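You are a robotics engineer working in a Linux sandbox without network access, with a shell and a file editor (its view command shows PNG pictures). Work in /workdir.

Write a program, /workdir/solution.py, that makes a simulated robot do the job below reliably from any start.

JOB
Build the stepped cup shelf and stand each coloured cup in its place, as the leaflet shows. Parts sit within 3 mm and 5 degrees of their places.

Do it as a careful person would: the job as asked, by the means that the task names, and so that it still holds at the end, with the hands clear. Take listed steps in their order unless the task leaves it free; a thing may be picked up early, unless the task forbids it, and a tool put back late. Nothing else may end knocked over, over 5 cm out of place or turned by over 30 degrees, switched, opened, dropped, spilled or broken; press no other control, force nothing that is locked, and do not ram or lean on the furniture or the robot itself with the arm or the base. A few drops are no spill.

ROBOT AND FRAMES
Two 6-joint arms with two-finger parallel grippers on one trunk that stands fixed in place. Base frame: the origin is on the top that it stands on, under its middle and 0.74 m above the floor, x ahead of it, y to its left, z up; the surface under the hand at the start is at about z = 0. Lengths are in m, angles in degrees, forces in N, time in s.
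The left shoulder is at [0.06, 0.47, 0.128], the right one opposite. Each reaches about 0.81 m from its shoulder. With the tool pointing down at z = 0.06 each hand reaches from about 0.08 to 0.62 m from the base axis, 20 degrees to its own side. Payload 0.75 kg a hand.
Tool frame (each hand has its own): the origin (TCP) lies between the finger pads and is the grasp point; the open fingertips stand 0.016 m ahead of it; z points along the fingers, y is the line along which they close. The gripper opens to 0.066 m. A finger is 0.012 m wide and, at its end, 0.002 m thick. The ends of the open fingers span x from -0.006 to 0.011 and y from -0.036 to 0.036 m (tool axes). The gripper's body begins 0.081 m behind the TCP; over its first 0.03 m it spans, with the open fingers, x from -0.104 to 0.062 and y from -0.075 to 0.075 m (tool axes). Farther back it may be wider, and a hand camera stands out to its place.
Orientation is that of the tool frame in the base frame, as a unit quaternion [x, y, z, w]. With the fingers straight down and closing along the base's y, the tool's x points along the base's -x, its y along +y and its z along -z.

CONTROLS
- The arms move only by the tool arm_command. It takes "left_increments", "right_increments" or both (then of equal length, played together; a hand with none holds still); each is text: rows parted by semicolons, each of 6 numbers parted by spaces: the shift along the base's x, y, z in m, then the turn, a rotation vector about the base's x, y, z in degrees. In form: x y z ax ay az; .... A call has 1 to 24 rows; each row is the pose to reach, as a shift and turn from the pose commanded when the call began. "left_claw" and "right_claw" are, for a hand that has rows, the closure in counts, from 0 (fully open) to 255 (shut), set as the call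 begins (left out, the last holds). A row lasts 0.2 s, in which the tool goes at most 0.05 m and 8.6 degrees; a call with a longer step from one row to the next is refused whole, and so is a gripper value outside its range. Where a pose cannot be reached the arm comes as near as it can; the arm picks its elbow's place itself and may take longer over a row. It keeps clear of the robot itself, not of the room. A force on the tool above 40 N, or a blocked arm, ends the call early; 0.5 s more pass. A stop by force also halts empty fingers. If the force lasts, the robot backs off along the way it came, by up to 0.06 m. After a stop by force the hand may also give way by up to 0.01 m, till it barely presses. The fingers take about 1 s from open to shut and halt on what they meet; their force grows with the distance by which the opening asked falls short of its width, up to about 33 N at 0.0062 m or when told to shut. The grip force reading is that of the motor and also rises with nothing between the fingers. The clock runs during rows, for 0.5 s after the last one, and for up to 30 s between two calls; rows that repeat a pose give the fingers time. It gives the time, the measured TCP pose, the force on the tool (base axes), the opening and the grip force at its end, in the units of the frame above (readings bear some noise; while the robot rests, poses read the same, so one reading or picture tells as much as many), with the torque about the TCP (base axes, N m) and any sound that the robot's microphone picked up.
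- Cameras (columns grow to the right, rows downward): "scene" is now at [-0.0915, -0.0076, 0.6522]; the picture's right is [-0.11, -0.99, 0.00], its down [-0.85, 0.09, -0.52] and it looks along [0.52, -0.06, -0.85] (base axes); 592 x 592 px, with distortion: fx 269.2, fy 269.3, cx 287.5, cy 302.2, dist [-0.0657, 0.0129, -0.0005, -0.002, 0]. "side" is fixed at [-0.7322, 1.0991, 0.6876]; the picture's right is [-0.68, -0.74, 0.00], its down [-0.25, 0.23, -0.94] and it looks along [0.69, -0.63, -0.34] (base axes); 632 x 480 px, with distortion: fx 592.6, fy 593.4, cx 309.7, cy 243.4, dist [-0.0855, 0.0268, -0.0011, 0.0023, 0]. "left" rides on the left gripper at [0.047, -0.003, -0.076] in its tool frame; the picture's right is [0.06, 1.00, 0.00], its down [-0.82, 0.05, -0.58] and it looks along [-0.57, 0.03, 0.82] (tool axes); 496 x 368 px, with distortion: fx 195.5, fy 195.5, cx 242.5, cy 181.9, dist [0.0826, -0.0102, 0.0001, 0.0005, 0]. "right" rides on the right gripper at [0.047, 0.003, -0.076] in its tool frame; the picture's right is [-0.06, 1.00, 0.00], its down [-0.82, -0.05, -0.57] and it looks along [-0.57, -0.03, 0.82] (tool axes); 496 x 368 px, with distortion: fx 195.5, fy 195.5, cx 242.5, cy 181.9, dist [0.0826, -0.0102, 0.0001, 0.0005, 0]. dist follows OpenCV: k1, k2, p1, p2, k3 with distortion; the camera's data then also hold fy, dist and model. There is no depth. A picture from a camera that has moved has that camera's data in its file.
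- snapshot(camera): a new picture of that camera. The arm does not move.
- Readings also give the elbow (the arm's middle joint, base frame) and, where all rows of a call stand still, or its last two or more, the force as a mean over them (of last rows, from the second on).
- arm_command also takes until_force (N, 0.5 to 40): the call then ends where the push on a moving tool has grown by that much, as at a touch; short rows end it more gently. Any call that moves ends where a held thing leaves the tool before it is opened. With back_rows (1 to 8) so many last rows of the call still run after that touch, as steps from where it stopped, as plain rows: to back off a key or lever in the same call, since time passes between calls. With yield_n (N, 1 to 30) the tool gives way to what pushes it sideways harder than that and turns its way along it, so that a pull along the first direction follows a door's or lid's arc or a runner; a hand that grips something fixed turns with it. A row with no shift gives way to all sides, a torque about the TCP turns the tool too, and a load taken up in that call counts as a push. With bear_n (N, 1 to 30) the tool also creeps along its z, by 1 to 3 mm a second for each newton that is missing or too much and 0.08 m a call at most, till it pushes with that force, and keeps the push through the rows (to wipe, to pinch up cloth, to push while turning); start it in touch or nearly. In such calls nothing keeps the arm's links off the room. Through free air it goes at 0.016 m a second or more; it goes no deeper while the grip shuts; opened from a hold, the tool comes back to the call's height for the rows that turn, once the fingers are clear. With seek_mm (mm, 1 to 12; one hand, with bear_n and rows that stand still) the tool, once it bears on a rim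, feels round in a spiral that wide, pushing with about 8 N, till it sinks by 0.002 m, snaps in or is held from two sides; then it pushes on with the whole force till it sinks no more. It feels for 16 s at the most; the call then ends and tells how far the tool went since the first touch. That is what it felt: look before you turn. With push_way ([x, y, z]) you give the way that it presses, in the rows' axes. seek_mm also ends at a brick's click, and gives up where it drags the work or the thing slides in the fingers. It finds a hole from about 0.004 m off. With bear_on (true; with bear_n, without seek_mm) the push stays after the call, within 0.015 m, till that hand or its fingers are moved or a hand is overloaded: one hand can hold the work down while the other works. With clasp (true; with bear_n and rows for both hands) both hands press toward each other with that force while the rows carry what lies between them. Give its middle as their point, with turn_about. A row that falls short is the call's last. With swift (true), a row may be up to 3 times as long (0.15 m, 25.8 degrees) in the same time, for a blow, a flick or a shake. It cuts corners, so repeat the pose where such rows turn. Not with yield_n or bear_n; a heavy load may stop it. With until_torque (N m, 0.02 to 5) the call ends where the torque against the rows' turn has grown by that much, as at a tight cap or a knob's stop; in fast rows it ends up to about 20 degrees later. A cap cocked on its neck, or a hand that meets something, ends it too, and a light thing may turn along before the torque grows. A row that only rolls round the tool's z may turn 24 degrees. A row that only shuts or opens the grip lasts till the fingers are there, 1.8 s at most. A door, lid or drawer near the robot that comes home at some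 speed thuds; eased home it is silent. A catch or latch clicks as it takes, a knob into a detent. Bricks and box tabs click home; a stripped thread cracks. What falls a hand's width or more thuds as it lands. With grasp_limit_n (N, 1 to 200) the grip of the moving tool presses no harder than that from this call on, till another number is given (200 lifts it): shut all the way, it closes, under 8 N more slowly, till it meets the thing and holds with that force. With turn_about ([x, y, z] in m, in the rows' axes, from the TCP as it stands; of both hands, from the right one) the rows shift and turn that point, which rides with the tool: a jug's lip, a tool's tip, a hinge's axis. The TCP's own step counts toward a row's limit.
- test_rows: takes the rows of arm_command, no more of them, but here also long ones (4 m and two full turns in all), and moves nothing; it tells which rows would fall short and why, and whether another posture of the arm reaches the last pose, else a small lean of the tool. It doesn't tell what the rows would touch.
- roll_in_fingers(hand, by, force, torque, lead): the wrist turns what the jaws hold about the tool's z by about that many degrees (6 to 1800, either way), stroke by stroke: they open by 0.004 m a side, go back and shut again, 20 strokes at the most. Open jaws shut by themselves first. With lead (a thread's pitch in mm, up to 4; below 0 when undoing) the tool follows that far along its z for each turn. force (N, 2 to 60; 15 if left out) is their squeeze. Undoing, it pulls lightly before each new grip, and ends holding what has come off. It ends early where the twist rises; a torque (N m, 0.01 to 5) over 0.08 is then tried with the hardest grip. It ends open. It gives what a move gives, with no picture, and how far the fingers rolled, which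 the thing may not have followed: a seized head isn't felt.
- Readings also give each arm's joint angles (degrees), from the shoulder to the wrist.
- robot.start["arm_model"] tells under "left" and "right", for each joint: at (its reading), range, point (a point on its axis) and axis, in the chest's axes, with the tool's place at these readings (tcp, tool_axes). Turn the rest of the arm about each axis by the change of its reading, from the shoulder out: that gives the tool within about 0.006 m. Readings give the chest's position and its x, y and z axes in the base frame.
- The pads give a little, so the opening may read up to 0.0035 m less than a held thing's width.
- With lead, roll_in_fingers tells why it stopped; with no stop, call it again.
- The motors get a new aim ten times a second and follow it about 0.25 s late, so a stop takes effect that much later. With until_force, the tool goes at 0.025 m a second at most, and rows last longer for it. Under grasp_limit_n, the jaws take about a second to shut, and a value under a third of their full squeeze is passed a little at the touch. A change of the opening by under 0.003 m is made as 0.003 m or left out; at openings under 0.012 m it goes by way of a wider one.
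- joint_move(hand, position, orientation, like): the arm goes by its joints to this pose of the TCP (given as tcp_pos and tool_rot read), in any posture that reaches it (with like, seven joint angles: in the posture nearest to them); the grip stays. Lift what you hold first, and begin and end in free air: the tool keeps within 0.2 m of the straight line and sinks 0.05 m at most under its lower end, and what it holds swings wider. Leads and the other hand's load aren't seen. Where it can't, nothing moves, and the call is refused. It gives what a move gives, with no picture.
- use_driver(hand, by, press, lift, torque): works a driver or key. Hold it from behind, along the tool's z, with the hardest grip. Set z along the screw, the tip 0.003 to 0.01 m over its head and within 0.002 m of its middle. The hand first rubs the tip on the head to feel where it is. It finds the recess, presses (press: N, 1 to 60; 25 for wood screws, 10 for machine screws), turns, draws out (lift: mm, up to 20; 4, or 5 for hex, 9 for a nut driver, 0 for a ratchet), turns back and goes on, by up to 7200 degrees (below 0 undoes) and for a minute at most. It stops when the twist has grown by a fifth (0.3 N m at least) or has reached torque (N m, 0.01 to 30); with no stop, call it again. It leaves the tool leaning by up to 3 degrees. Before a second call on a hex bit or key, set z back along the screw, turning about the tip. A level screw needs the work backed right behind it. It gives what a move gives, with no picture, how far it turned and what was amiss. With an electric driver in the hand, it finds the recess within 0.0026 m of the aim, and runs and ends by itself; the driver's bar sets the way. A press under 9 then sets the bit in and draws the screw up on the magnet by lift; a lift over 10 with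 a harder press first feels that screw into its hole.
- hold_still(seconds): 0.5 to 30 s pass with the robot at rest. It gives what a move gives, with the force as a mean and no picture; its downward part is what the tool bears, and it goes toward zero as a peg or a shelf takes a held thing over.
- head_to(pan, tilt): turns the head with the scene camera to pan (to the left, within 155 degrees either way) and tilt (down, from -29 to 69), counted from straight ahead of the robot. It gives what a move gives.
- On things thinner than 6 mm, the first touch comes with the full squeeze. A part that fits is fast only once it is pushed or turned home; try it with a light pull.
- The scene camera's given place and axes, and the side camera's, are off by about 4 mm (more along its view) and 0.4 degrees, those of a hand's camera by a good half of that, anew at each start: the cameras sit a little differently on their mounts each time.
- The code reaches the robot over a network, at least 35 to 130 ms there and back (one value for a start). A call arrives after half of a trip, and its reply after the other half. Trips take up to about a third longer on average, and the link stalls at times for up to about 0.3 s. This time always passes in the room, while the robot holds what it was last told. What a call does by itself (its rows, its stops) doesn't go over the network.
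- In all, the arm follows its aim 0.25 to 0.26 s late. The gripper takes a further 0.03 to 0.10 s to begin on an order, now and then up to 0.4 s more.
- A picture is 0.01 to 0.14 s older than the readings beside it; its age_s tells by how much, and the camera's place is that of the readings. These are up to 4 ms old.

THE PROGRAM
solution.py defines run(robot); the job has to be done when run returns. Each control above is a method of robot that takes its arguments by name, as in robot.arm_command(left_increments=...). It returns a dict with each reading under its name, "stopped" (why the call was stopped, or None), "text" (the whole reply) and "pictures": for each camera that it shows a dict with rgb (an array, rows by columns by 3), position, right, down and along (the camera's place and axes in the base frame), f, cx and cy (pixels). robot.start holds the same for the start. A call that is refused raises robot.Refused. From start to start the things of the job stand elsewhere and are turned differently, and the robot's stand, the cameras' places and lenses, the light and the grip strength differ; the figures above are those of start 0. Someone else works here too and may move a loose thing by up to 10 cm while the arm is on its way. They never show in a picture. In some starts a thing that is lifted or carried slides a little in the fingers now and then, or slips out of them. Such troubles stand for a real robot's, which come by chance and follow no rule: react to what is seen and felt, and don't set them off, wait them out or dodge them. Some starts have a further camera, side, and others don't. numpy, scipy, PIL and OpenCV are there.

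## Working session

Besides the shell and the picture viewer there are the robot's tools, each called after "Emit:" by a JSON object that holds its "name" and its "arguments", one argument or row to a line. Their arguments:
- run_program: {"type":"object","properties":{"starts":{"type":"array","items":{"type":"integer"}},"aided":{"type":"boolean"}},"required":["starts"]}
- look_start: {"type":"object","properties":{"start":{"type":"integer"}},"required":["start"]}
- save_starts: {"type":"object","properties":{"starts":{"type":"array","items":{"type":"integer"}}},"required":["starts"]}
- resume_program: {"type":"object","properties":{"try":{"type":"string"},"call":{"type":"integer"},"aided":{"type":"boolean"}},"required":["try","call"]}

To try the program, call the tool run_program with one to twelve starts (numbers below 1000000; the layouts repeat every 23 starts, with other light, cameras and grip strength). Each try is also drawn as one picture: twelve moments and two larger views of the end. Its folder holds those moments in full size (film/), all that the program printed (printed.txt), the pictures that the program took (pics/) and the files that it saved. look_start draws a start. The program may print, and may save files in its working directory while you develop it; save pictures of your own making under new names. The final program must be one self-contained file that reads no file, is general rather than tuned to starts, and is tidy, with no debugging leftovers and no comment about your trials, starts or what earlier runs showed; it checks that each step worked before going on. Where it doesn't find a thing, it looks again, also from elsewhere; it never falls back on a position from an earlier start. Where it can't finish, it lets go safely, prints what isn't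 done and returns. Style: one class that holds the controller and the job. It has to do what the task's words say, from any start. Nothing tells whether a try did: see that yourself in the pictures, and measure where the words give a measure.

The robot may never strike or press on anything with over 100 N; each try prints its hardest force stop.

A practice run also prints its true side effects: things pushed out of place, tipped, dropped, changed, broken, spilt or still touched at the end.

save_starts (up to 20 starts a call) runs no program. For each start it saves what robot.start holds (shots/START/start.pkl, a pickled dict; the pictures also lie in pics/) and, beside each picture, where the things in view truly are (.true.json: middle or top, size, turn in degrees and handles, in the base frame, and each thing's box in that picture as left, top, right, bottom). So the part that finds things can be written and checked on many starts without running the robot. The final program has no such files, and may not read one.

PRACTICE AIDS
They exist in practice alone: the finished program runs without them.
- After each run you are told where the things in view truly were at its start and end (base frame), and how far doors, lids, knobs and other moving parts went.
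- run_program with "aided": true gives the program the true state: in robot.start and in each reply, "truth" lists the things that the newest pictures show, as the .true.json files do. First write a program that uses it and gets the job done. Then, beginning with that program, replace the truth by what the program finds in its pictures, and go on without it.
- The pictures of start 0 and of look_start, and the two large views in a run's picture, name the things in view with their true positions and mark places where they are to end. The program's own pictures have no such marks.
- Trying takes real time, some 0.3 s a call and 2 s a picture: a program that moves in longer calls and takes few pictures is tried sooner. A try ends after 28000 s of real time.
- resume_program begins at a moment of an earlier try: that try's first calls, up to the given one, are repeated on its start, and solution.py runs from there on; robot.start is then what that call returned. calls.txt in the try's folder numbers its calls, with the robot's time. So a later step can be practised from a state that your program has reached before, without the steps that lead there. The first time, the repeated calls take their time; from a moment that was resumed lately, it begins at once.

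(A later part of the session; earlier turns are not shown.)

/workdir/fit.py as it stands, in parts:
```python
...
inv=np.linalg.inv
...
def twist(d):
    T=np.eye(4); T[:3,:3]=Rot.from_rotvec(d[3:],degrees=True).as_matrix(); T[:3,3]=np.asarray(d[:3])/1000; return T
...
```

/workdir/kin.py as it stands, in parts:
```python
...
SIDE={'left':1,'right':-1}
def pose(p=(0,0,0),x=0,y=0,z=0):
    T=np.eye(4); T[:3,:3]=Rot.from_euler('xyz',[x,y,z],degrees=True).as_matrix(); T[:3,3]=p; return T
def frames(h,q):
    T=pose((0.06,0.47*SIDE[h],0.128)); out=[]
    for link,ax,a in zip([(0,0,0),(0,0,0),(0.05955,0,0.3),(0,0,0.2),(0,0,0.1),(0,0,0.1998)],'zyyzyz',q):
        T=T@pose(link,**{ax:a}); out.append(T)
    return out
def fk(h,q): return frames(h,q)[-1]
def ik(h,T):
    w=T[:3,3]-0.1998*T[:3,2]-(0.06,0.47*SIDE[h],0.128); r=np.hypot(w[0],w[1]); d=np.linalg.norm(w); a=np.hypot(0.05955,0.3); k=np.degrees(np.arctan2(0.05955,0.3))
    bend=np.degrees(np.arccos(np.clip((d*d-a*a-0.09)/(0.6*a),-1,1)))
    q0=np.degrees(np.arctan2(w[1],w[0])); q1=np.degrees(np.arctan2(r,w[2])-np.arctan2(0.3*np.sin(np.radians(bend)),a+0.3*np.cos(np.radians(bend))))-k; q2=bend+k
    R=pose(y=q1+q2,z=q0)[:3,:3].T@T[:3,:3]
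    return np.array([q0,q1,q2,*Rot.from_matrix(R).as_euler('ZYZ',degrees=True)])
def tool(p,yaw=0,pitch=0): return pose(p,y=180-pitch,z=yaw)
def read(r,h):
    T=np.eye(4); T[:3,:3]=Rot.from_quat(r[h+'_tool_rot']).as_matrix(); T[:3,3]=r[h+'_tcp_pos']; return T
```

Emit:
{"name": "run_program", "arguments": {
  "starts": [0],
  "aided": true
}}

```text
start 0: the program ran to its end; ended at 89 s after 84 calls; force stops 0; side effects: none; picture: runs/009_start0/film.png
truly, at the start (base frame, m): shelf plinth middle [0.257, -0.046, 0.012], turned 2.0 degrees; shelf upright middle [0.423, 0.333, 0.044], turned -93.0 degrees; shelf upright middle [0.42, 0.284, 0.044], turned -93.0 degrees; shelf upright middle [0.417, 0.234, 0.044], turned -93.0 degrees; glazed cup middle [0.085, 0.06, 0.015], turned -143.0 degrees; glazed cup middle [0.319, 0.19, 0.015], turned -2.0 degrees; long shelf board middle [0.399, -0.362, 0.018], turned -4.0 degrees; shelf upright middle [0.414, 0.184, 0.044], turned -93.0 degrees; shelf upright middle [0.511, 0.328, 0.044], turned -93.0 degrees; shelf upright middle [0.508, 0.278, 0.044], turned -93.0 degrees; glazed cup middle [0.333, 0.375, 0.015], turned -89.0 degrees; glazed cup middle [0.291, 0.102, 0.015], turned -134.0 degrees; medium shelf board middle [0.409, -0.549, 0.013], turned 109.0 degrees; shelf upright middle [0.505, 0.229, 0.044], turned -93.0 degrees; shelf upright middle [0.502, 0.179, 0.044], turned -93.0 degrees; glazed cup middle [0.13, 0.292, 0.015], turned -81.0 degrees
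truly, at the end (base frame, m): shelf plinth middle [0.257, -0.046, 0.012], turned 2.0 degrees; shelf upright middle [0.423, 0.333, 0.044], turned -93.0 degrees; shelf upright middle [0.42, 0.284, 0.044], turned -93.0 degrees; shelf upright middle [0.417, 0.234, 0.044], turned -93.0 degrees; glazed cup middle [0.085, 0.06, 0.015], turned -143.0 degrees; glazed cup middle [0.319, 0.19, 0.015], turned -2.0 degrees; long shelf board middle [0.399, -0.362, 0.018], turned -4.0 degrees; shelf upright middle [0.414, 0.184, 0.044], turned -93.0 degrees; shelf upright middle [0.511, 0.328, 0.044], turned -93.0 degrees; shelf upright middle [0.508, 0.278, 0.044], turned -93.0 degrees; glazed cup middle [0.333, 0.375, 0.015], turned -89.0 degrees; glazed cup middle [0.291, 0.102, 0.015], turned -134.0 degrees; medium shelf board middle [0.409, -0.549, 0.013], turned 109.0 degrees; shelf upright middle [0.505, 0.229, 0.044], turned -93.0 degrees; shelf upright middle [0.502, 0.179, 0.044], turned -93.0 degrees; glazed cup middle [0.13, 0.292, 0.015], turned -81.0 degrees
.01] [ -1.7   4.3 -15.3] 83.9
upF [-0.07  1.24  0.9   0.09  0.11 -0.1 ] [ -1.7   4.2 -16. ] 84.7
upF [-0.05  1.35  1.03  0.09  0.13 -0.07] [ -1.8   4.8 -17.7] 85.4
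upF [-0.03  1.44  0.94  0.04  0.24 -0.11] [ -1.7   4.7 -18. ] 86.2
upF [-0.08  1.47  0.96  0.15  0.24 -0.04] [ -1.8   4.7 -18.4] 87.0
upF [-0.03  1.5   1.06  0.02  0.07  0.07] [ -1.7   4.5 -19.1] 87.8
upF [ 0.01  1.58  1.14 -0.05  0.01  0.14] [ -1.6   4.6 -20.2] 88.5
upF [-0.08  1.67  0.95  0.14  0.06 -0.01] [ -1.5   3.8 -19.9] 89.3
```

```bash
cd /workdir; cat runs/009_start0/printed.txt | cut -c1-200
```

```text
go [ 0.17  0.48  1.28  0.33  0.07 -0.52] [  0.5   6.2 -11.8] 5.2
zero [ 0.18  0.47  1.29  0.26 -0.08 -0.48] [  0.6   5.7 -11.7] 6.0
zero [ 0.17  0.51  1.22  0.27 -0.05 -0.49] [  0.6   5.5 -11.6] 6.8
zero [ 0.17  0.52  1.18  0.27 -0.02 -0.5 ] [  0.6   5.4 -11.5] 7.6
zero [ 0.12  0.58  1.05  0.4   0.08 -0.6 ] [  0.6   5.2 -11.4] 8.3
zero [ 0.07  0.65  0.98  0.41  0.09 -0.64] [  0.4   4.8 -11.5] 9.1
zero [ 0.04  0.64  1.03  0.35 -0.1  -0.57] [  0.1   4.3 -11.6] 9.9
zero [ 0.05  0.64  1.01  0.35 -0.07 -0.55] [  0.2   4.3 -11.5] 10.7
zero [ 0.1   0.63  1.02  0.2  -0.11 -0.29] [  0.2   4.2 -11.4] 11.5
zero [ 0.09  0.66  0.95  0.2  -0.08 -0.31] [  0.2   4.  -11.3] 12.2
zero [ 0.09  0.67  0.91  0.21 -0.05 -0.31] [  0.2   3.9 -11.2] 13.0
hold [ 0.05  0.7   0.82  0.22  0.   -0.45] [  0.    3.6 -10.9] 14.6
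hold [ 0.04  0.73  0.75  0.23  0.04 -0.46] [  0.    3.4 -10.8] 16.1
hold [ 0.03  0.76  0.69  0.23  0.07 -0.47] [  0.    3.2 -10.7] 17.7
hold [ 0.04  0.78  0.64  0.23  0.1  -0.46] [  0.1   3.1 -10.6] 19.3
zero6 [ 0.06  0.7   0.76  0.16 -0.09 -0.42] [  0.1   3.  -10.5] 21.1
zero6 [ 0.04  0.73  0.72  0.17 -0.08 -0.44] [  0.    2.8 -10.5] 22.8
zero6 [ 0.04  0.75  0.67  0.15 -0.04 -0.27] [  0.    2.7 -10.4] 24.6
zero6 [ 0.04  0.77  0.64  0.15 -0.03 -0.27] [  0.    2.6 -10.4] 26.4
zero6 [-0.02  0.79  0.65  0.16 -0.07 -0.33] [ -0.4   2.4 -10.6] 28.2
zero6 [-0.02  0.79  0.65  0.16 -0.07 -0.33] [ -0.4   2.4 -10.6] 30.0
zero6 [-0.02  0.81  0.64  0.16 -0.08 -0.34] [ -0.4   2.3 -10.7] 31.7
zero6 [-0.03  0.83  0.61  0.17 -0.07 -0.34] [ -0.4   2.2 -10.7] 33.5
down [-0.05  0.75  0.33  0.24  0.18 -0.41] [-0.3  1.9 -8.6] 34.3
down [ 0.01  0.77 -0.08  0.13  0.53 -0.35] [ 0.   1.3 -6.6] 35.1
down [ 0.01  0.64 -0.22  0.17  0.43 -0.3 ] [ 0.4  0.5 -4.6] 35.9
down [-0.01  0.61 -0.09  0.25  0.5  -0.42] [ 0.2  1.3 -5.1] 36.6
down [-0.05  0.49  0.19  0.37  0.38 -0.48] [ 0.   2.2 -5.7] 37.4
down [ 0.01  0.36  0.07  0.17  0.42 -0.29] [ 0.   1.8 -3.9] 38.2
down [-0.04  0.5  -0.07  0.18  0.43 -0.27] [-0.2  1.1 -4.3] 39.0
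down [-0.    0.55 -0.28  0.18  0.59 -0.24] [ 0.2  0.8 -3.6] 39.7
down [-0.02  0.43 -0.05  0.19  0.48 -0.33] [-0.1  1.4 -3.8] 40.5
down [-0.01  0.52 -0.17  0.19  0.5  -0.33] [ 0.1  1.  -3.9] 41.3
down [ 0.01  0.72 -0.36  0.18  0.49 -0.31] [ 0.5  0.2 -4.5] 42.1
down [-0.01  0.75 -0.52  0.19  0.62 -0.34] [ 0.5 -0.1 -3.9] 42.9
down [-0.02  0.68 -0.26  0.19  0.43 -0.34] [ 0.2  0.4 -4.7] 43.6
down [ 0.    0.72 -0.31  0.21  0.44 -0.49] [ 0.5  0.3 -4.7] 44.4
down [-0.01  0.6  -0.13  0.21  0.38 -0.5 ] [ 0.2  0.9 -4.7] 45.2
up [ 0.01  0.7   0.15  0.12  0.11 -0.33] [ 0.   1.3 -7. ] 46.0
up [-0.02  0.79  0.41  0.12  0.02 -0.34] [-0.5  2.1 -9.2] 46.7
up [-0.05  0.95  0.55  0.18  0.13 -0.3 ] [ -0.9   3.1 -11.5] 47.5
up [-0.02  1.06  0.77  0.16  0.07 -0.26] [ -1.    3.9 -13.6] 48.3
up [-0.02  1.1   1.05  0.1   0.1  -0.22] [ -1.6   5.2 -15.6] 49.1
up [-0.03  1.21  1.03  0.16  0.16 -0.24] [ -1.5   5.3 -16.5] 49.9
up [ 0.    1.28  1.25  0.08 -0.01 -0.08] [ -1.6   5.7 -18.2] 50.6
up [-0.01  1.38  1.13  0.03  0.12 -0.09] [ -1.8   5.4 -18.4] 51.4
up [-0.02  1.43  1.19  0.07 -0.11 -0.02] [ -1.6   4.9 -19.1] 52.2
up [-0.01  1.47  1.17  0.07 -0.12  0.  ] [ -1.4   4.7 -19.3] 53.0
up [-0.03  1.57  1.02  0.03  0.03 -0.09] [ -1.6   4.4 -19.4] 53.7
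up [ 0.03  1.59  1.13 -0.06  0.02  0.17] [ -1.5   4.8 -20.2] 54.5
up [-0.02  1.72  0.96  0.04  0.19 -0.09] [ -1.6   4.5 -20.5] 55.3
up [-0.    1.79  0.91  0.01  0.2   0.1 ] [ -1.4   4.2 -20.7] 56.1
up [0.01 1.84 0.78 0.02 0.27 0.1 ] [ -1.2   3.8 -20.5] 56.8
down4 [0.01 1.75 0.45 0.02 0.44 0.07] [ -0.9   3.  -17.9] 58.2
down4 [-0.03  1.61  0.23  0.15  0.31 -0.1 ] [ -0.4   1.8 -15.4] 59.6
down4 [-0.02  1.56 -0.12  0.1   0.56 -0.1 ] [ -0.3   1.1 -13.1] 61.0
down4 [-0.02  1.47  0.03  0.16  0.4  -0.11] [ -0.2   1.3 -13.1] 62.4
down4 [-0.03  1.33 -0.02  0.16  0.33 -0.21] [ -0.1   0.9 -11.5] 63.7
down4 [-0.02  1.23 -0.01  0.16  0.42 -0.2 ] [ -0.1   1.3 -10.8] 65.1
down4 [ 0.01  1.22 -0.16  0.1   0.41 -0.17] [ 0.1  0.7 -9.9] 66.6
down4 [-0.04  1.07  0.15  0.24  0.32 -0.33] [ -0.2   1.8 -10.3] 68.0
down4 [ 0.01  0.93  0.04  0.07  0.35 -0.31] [-0.2  1.4 -8.5] 69.4
down4 [ 0.01  0.9   0.11  0.12  0.48 -0.26] [-0.3  2.2 -8.7] 70.8
down4 [ 0.01  0.75  0.17  0.12  0.3  -0.34] [-0.2  1.9 -7.7] 72.1
down4 [-0.03  0.66 -0.03  0.2   0.48 -0.42] [-0.2  1.6 -5.9] 73.5
down4 [-0.03  0.6   0.14  0.2   0.37 -0.42] [-0.4  2.  -6.3] 74.9
down4 [-0.05  0.49 -0.01  0.21  0.37 -0.46] [-0.3  1.3 -4.5] 76.3
down4 [-0.01  0.34  0.3   0.19  0.22 -0.4 ] [-0.3  2.3 -4.9] 77.7
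upF [-0.02  0.52  0.42  0.19  0.17 -0.39] [-0.5  2.7 -7.1] 78.4
upF [-0.08  0.66  0.58  0.25  0.29 -0.39] [-1.2  3.7 -9.3] 79.2
upF [-0.02  0.77  0.84  0.11  0.13 -0.24] [ -1.3   4.4 -11.6] 80.0
upF [-0.02  0.9   0.8   0.12  0.3  -0.25] [ -1.4   4.7 -12.6] 80.8
upF [-0.06  0.88  1.14  0.17  0.12 -0.29] [ -1.9   5.6 -14.3] 81.5
upF [-0.01  1.05  0.78 -0.    0.37 -0.19] [ -1.7   4.7 -13.8] 82.3
upF [-0.    1.11  0.9  -0.03  0.2   0.  ] [ -1.7   4.6 -14.9] 83.1
upF [-0.02  1.17  0.88 -0.03  0.15 -0.01] [ -1.7   4.3 -15.3] 83.9
upF [-0.07  1.24  0.9   0.09  0.11 -0.1 ] [ -1.7   4.2 -16. ] 84.7
upF [-0.05  1.35  1.03  0.09  0.13 -0.07] [ -1.8   4.8 -17.7] 85.4
upF [-0.03  1.44  0.94  0.04  0.24 -0.11] [ -1.7   4.7 -18. ] 86.2
upF [-0.08  1.47  0.96  0.15  0.24 -0.04] [ -1.8   4.7 -18.4] 87.0
upF [-0.03  1.5   1.06  0.02  0.07  0.07] [ -1.7   4.5 -19.1] 87.8
upF [ 0.01  1.58  1.14 -0.05  0.01  0.14] [ -1.6   4.6 -20.2] 88.5
upF [-0.08  1.67  0.95  0.14  0.06 -0.01] [ -1.5   3.8 -19.9] 89.3
                                                                                                                                                                                                        
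```

```bash
cd /workdir; cat > t5.py <<'EOF'
from fit import *
import pickle
from scipy.optimize import least_squares
np.set_printoptions(precision=2,suppress=True,linewidth=200)
for run in ('007_start0','007_start6','007_start19'):
  st,log=pickle.load(open(f'runs/{run}/log.pkl','rb'))
  for h in SIDE:
    D=[]; prev=read(st,h)
    for n,k,r,c in log:
        if n=='arm_command' and h+'_increments' in k:
            rows=k[h+'_increments'].split(';'); T=read(r,h); C=c[h]
            a=np.array(rows[-1].split(),float); b=np.array(rows[-2].split(),float) if len(rows)>1 else np.zeros(6)
            P=C.copy(); P[:3,3]+=b[:3]-a[:3]; P[:3,:3]=(Rot.from_rotvec(b[3:],degrees=True)*Rot.from_rotvec(a[3:],degrees=True).inv()).as_matrix()@C[:3,:3]
            D.append((C,ik(h,T),ik(h,C)-ik(h,P)))
    def res(x):
        R=[]
        for C,q,dq in D:
            C=C@twist(np.r_[0,0,0,x[3:6]]); C[:3,3]+=x[:3]/1000; u=ik(h,C)
            s1=np.sin(np.radians(q[1]+11)); s2=np.sin(np.radians(q[1]+q[2])); F=frames(h,q); rad=F[0][:3,0]
            t=F[5][:3,2]@rad
            sag=np.array([0,x[6]*s1+x[7]*s2+x[8]*t,x[9]*s2+x[10]*t,x[23]*np.cross(F[5][:3,2],[0,0,-1])@F[3][:3,2],x[11]*np.cross(F[5][:3,2],[0,0,-1])@F[4][:3,1],0])
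            R.append((q-u-sag+x[12:18]*np.tanh(dq/0.3)+x[18]*dq)*(np.abs(dq)>0.5))
        return np.r_[np.concatenate(R),x*0.01]
    r=least_squares(res,np.zeros(24),loss='soft_l1',f_scale=0.2); x=r.x; e=r.fun[:-24].reshape(-1,6)
    print(run,h[0],len(D),'off',x[:6],'sag',x[6:12],x[23].round(2),'d',x[12:18],'v %.3f'%x[18],'rms',np.array([np.sqrt((c[c!=0]**2).mean()) for c in e.T]))
EOF
python t5.py
```

```text
007_start0 l 45 off [ 0.88  0.44  7.6  -0.48 -1.15 -0.05] sag [ 0.76  0.68 -0.01  0.91 -1.1   0.37] 1.16 d [ 0.11  0.54  0.38  0.04 -0.02  0.05] v 0.052 rms [0.2  0.22 0.3  0.15 0.25 0.25]
007_start0 r 44 off [-0.31  0.51  6.89 -0.69 -0.85 -0.06] sag [1.67 0.3  0.89 0.5  0.28 0.31] 0.76 d [0.19 0.72 0.45 0.15 0.03 0.24] v 0.028 rms [0.2  0.28 0.37 0.11 0.19 0.22]
007_start6 l 45 off [-0.17  0.36  7.74  0.88 -0.67  0.03] sag [ 1.04  0.54 -0.49  0.42  0.26 -0.1 ] 0.4 d [0.14 0.73 0.62 0.2  0.23 0.34] v 0.032 rms [0.2  0.23 0.29 0.12 0.2  0.2 ]
007_start6 r 44 off [-0.76 -2.14  7.58 -1.13 -0.55 -0.13] sag [ 1.32  0.57  0.07  0.37 -0.44  0.34] -0.03 d [0.19 0.58 0.32 0.2  0.07 0.28] v 0.043 rms [0.13 0.16 0.25 0.15 0.25 0.18]
007_start19 l 45 off [-0.52  2.67  7.87  1.05 -0.71  0.  ] sag [ 0.57  0.74 -0.57  0.65 -0.19  0.54] 0.65 d [0.27 0.61 0.52 0.26 0.15 0.35] v 0.014 rms [0.25 0.25 0.22 0.21 0.17 0.28]
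007_start19 r 44 off [14.21 11.96  4.93 -0.99  1.81 -0.17] sag [ 6.99 -3.93 12.79  1.64 -2.04  1.15] 1.72 d [ 0.22  0.3  -0.01  0.19  0.26  0.47] v 0.010 rms [0.21 2.42 3.91 0.61 2.63 0.24]
```

```bash
cd /workdir; cat > mot.py <<'EOF'
import pickle
np.set_printoptions(precision=2, suppress=True, linewidth=160)
inv=np.linalg.inv
FR=np.array([0.22,0.65,0.5,0.2,0.18,0.3])
def sag(h,q):
    F=frames(h,q); t=np.cross(F[5][:3,2],[0,0,-1]); s1,s2=np.sin(np.radians([q[1]+11,q[1]+q[2]]))
    return np.array([0,1.2*s1+0.6*s2,0.5*s2,0.4*t@F[3][:3,2],0.4*t@F[4][:3,1],0])
class M:
    def __init__(s,robot):
        s.r=robot; s.last=robot.start; s.log=[]; s.bias={h:np.zeros(6) for h in SIDE}
        s.cmd={h:fk(h,s.q(h)-sag(h,s.q(h))) for h in SIDE}
    def q(s,h): return ik(h,read(s.last,h))
    def call(s,name,**k):
        r=getattr(s.r,name)(**k)
        if 'left_tcp_pos' in r: s.last=r
        s.log.append((name,k,r,{h:c.copy() for h,c in s.cmd.items()})); return r
    def path(s,h,W,**k):
        while W:
            w,W=W[:24],W[24:]; C=s.cmd[h]
            rows=';'.join(' '.join('%.5f'%v for v in [*(T[:3,3]-C[:3,3]),*Rot.from_matrix(T[:3,:3]@C[:3,:3].T).as_rotvec(degrees=True)]) for T in w)
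            s.cmd[h]=w[-1]
            r=s.call('arm_command',**{h+'_increments':rows},**k)
        return r
    def go(s,h,T,step=0.025,hold=2,relax=1,k=4,f=1,**o):
        C=read(s.last,h); rv=Rot.from_matrix(T[:3,:3]@C[:3,:3].T).as_rotvec(degrees=True); d=T[:3,3]-C[:3,3]
        n=int(max(1,np.ceil(np.linalg.norm(d)/step),np.ceil(np.linalg.norm(rv)/6))); W=[]; p=s.q(h); push=np.zeros(6)
        for i in range(1,n+1):
            A=np.eye(4); A[:3,:3]=Rot.from_rotvec(rv*i/n,degrees=True).as_matrix()@C[:3,:3]; A[:3,3]=C[:3,3]+d*i/n
            q=ik(h,A); push=np.clip(push+k*(q-p),-FR*f,FR*f); p=q; u=q-sag(h,q)+s.bias[h]; W.append(fk(h,u+push))
        s.path(h,W+W[-1:]*hold+[fk(h,u)]*relax,**o)
        return q-s.q(h)
    def snap(s,c): return s.call('snapshot',camera=c)
    def save(s): pickle.dump((s.r.start,s.log),open('log.pkl','wb'))
EOF
cat kin.py mot.py > solution.py; cat >> solution.py <<'EOF'
def run(robot):
    b=M(robot); h='left'; rng=np.random.default_rng(0)
    b.go(h,tool([0.3,0.4,0.25],-20))
    T0=tool([0.2,0.0,0.15],-90,15); b.go(h,T0); tip=pose((0,0,0.055))
    for name,o,g in (('A',dict(),0.5),('norelax',dict(relax=0,hold=0),0.5),('k2',dict(k=2),0.5),('f.7',dict(f=0.7),0.5),('g0',dict(),0.15),('h5',dict(hold=5,f=0.8),0.3)):
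        E=[]
        for i in range(8):
            T=pose(rng.normal(size=3)*[0.004,0.004,0.008])@T0@pose(z=rng.normal()); e=[]
            for j in range(3):
                d=b.go(h,T,**o); b.bias[h]+=g*d; R=read(b.last,h)
                e.append(np.r_[((R@tip)-(T@tip))[:3,3]*1000,Rot.from_matrix(R[:3,:3]@T[:3,:3].T).as_rotvec(degrees=True)])
            E.append(e)
        print(name,'bias',b.bias[h]); print(np.sqrt((np.array(E)**2).mean(0)))
    b.save()
EOF
```

```text
(no output)
```

Emit:
{"name": "run_program", "arguments": {
  "starts": [0,6],
  "aided": true
}}

```text
start 0: the program ran to its end; ended at 207 s after 146 calls; force stops 0; side effects: none; picture: runs/010_start0/film.png
truly, at the start (base frame, m): shelf plinth middle [0.257, -0.046, 0.012], turned 2.0 degrees; shelf upright middle [0.423, 0.333, 0.044], turned -93.0 degrees; shelf upright middle [0.42, 0.284, 0.044], turned -93.0 degrees; shelf upright middle [0.417, 0.234, 0.044], turned -93.0 degrees; glazed cup middle [0.085, 0.06, 0.015], turned -143.0 degrees; glazed cup middle [0.319, 0.19, 0.015], turned -2.0 degrees; long shelf board middle [0.399, -0.362, 0.018], turned -4.0 degrees; shelf upright middle [0.414, 0.184, 0.044], turned -93.0 degrees; shelf upright middle [0.511, 0.328, 0.044], turned -93.0 degrees; shelf upright middle [0.508, 0.278, 0.044], turned -93.0 degrees; glazed cup middle [0.333, 0.375, 0.015], turned -89.0 degrees; glazed cup middle [0.291, 0.102, 0.015], turned -134.0 degrees; medium shelf board middle [0.409, -0.549, 0.013], turned 109.0 degrees; shelf upright middle [0.505, 0.229, 0.044], turned -93.0 degrees; shelf upright middle [0.502, 0.179, 0.044], turned -93.0 degrees; glazed cup middle [0.13, 0.292, 0.015], turned -81.0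 degrees
truly, at the end (base frame, m): shelf plinth middle [0.257, -0.046, 0.012], turned 2.0 degrees; shelf upright middle [0.423, 0.333, 0.044], turned -93.0 degrees; shelf upright middle [0.42, 0.284, 0.044], turned -93.0 degrees; shelf upright middle [0.417, 0.234, 0.044], turned -93.0 degrees; glazed cup middle [0.085, 0.06, 0.015], turned -143.0 degrees; glazed cup middle [0.319, 0.19, 0.015], turned -2.0 degrees; long shelf board middle [0.399, -0.362, 0.018], turned -4.0 degrees; shelf upright middle [0.414, 0.184, 0.044], turned -93.0 degrees; shelf upright middle [0.511, 0.328, 0.044], turned -93.0 degrees; shelf upright middle [0.508, 0.278, 0.044], turned -93.0 degrees; glazed cup middle [0.333, 0.375, 0.015], turned -89.0 degrees; glazed cup middle [0.291, 0.102, 0.015], turned -134.0 degrees; medium shelf board middle [0.409, -0.549, 0.013], turned 109.0 degrees; shelf upright middle [0.505, 0.229, 0.044], turned -93.0 degrees; shelf upright middle [0.502, 0.179, 0.044], turned -93.0 degrees; glazed cup middle [0.13, 0.292, 0.015], turned -81.0 degrees
A bias [-0.03  0.06 -0.12  0.07  0.02 -0.22]
[[1.27 1.21 1.15 0.14 0.14 0.12]
 [0.95 1.41 1.08 0.33 0.15 0.18]
 [0.64 1.29 1.13 0.31 0.16 0.14]]
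norelax bias [-0.05  0.08 -0.25 -0.12  0.02 -0.15]
[[1.43 0.98 1.11 0.19 0.2  0.25]
 [0.7  0.62 1.09 0.3  0.08 0.25]
 [0.9  0.77 0.8  0.19 0.16 0.19]]
k2 bias [-0.08  0.12 -0.15 -0.02 -0.02 -0.2 ]
[[2.02 1.23 1.12 0.17 0.16 0.21]
 [0.98 1.05 0.84 0.26 0.07 0.24]
 [0.94 0.74 0.98 0.23 0.17 0.11]]
f.7 bias [-0.17  0.11  0.14  0.05 -0.28 -0.24]
[[1.15 1.53 2.7  0.28 0.17 0.18]
 [0.91 1.19 1.22 0.2  0.15 0.12]
 [0.65 0.95 1.27 0.17 0.15 0.12]]
g0 bias [-0.06  0.12 -0.21  0.09 -0.23 -0.15]
[[1.63 0.94 1.6  0.15 0.18 0.17]
 [1.05 0.87 1.26 0.17 0.09 0.14]
 [0.79 0.6  0.56 0.14 0.13 0.11]]
h5 bias [-0.    0.09 -0.27 -0.03  0.03  0.04]
[[1.39 1.21 1.94 0.25 0.14 0.16]
 [0.47 1.14 1.33 0.23 0.18 0.17]
 [0.77 0.66 0.84 0.12 0.16 0.13]]

start 6: the program ran to its end; ended at 217 s after 146 calls; force stops 0; side effects: none; picture: runs/010_start6/film.png
truly, at the start (base frame, m): shelf plinth middle [0.226, -0.008, 0.012], turned -13.0 degrees; shelf upright middle [0.346, 0.275, 0.044], turned -88.0 degrees; shelf upright middle [0.349, 0.225, 0.044], turned -88.0 degrees; shelf upright middle [0.351, 0.175, 0.044], turned -88.0 degrees; glazed cup middle [0.361, 0.367, 0.015], turned 111.0 degrees; glazed cup middle [0.145, 0.303, 0.015], turned 177.0 degrees; long shelf board middle [0.287, -0.308, 0.018], turned 1.0 degrees; shelf upright middle [0.353, 0.125, 0.044], turned -88.0 degrees; shelf upright middle [0.434, 0.279, 0.044], turned -88.0 degrees; shelf upright middle [0.436, 0.229, 0.044], turned -88.0 degrees; glazed cup middle [0.238, 0.199, 0.015], turned -158.0 degrees; glazed cup middle [0.651, 0.192, 0.015], turned -166.0 degrees; medium shelf board middle [0.309, -0.475, 0.018], turned 15.0 degrees; shelf upright middle [0.439, 0.179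, 0.044], turned -88.0 degrees; shelf upright middle [0.441, 0.129, 0.044], turned -88.0 degrees; glazed cup middle [0.448, 0.367, 0.015], turned 11.0 degrees
truly, at the end (base frame, m): shelf plinth middle [0.226, -0.008, 0.012], turned -13.0 degrees; shelf upright middle [0.346, 0.275, 0.044], turned -88.0 degrees; shelf upright middle [0.349, 0.225, 0.044], turned -88.0 degrees; shelf upright middle [0.351, 0.175, 0.044], turned -88.0 degrees; glazed cup middle [0.361, 0.367, 0.015], turned 111.0 degrees; glazed cup middle [0.145, 0.303, 0.015], turned 177.0 degrees; long shelf board middle [0.287, -0.308, 0.018], turned 1.0 degrees; shelf upright middle [0.353, 0.125, 0.044], turned -88.0 degrees; shelf upright middle [0.434, 0.279, 0.044], turned -88.0 degrees; shelf upright middle [0.436, 0.229, 0.044], turned -88.0 degrees; glazed cup middle [0.238, 0.199, 0.015], turned -158.0 degrees; glazed cup middle [0.651, 0.192, 0.015], turned -166.0 degrees; medium shelf board middle [0.309, -0.475, 0.018], turned 15.0 degrees; shelf upright middle [0.439, 0.179, 0.044], turned -88.0 degrees; shelf upright middle [0.441, 0.129, 0.044], turned -88.0 degrees; glazed cup middle [0.448, 0.367, 0.015], turned 11.0 degrees
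A bias [ 0.16 -0.17 -0.01 -0.47  0.12  0.45]
[[0.9  0.91 1.38 0.12 0.14 0.13]
 [0.56 1.65 1.08 0.17 0.11 0.1 ]
 [0.85 1.6  1.59 0.3  0.11 0.16]]
norelax bias [ 0.   -0.16  0.   -0.37  0.01  0.12]
[[0.91 1.08 0.95 0.21 0.18 0.12]
 [0.59 0.45 0.68 0.14 0.14 0.11]
 [1.15 0.89 1.11 0.22 0.17 0.18]]
k2 bias [ 0.03 -0.04  0.12 -0.47 -0.04  0.18]
[[0.92 1.29 1.41 0.16 0.14 0.16]
 [0.71 1.26 1.32 0.3  0.13 0.2 ]
 [0.48 1.06 1.22 0.23 0.09 0.13]]
f.7 bias [ 0.07 -0.09  0.01 -0.52 -0.23  0.32]
[[1.61 1.19 2.95 0.19 0.13 0.25]
 [1.21 1.15 2.1  0.38 0.16 0.18]
 [0.73 0.94 1.44 0.23 0.16 0.19]]
g0 bias [ 0.19 -0.26  0.18 -0.48 -0.11  0.36]
[[0.62 0.94 1.39 0.15 0.11 0.18]
 [0.63 1.3  1.76 0.25 0.09 0.13]
 [0.68 0.78 0.96 0.16 0.09 0.14]]
h5 bias [ 0.13 -0.27  0.2  -0.47 -0.2   0.26]
[[1.23 0.79 1.27 0.14 0.11 0.15]
 [0.77 0.95 0.99 0.2  0.05 0.14]
 [0.51 0.66 0.72 0.19 0.12 0.1 ]]
```

```bash
cd /workdir
cat kin.py mot.py > solution.py; cat >> solution.py <<'EOF'
def run(robot):
    b=M(robot); o=dict(hold=0,relax=0)
    for h in SIDE:
        T=read(b.last,h); T[2,3]=max(T[2,3],0.28); b.go(h,T,**o); b.go(h,tool([0.28,0.48*SIDE[h],0.3]),**o)
    b.call('head_to',pan=-8,tilt=55); b.snap('scene')
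    b.go('left',tool([0.36,0.3,0.25],-10),**o); b.snap('left')
    b.go('left',tool([0.25,0.2,0.25],-60),**o); b.snap('left')
    b.go('right',tool([0.27,-0.36,0.25],15),**o); b.snap('right')
    b.save()
EOF
```

```text
(no output)
```

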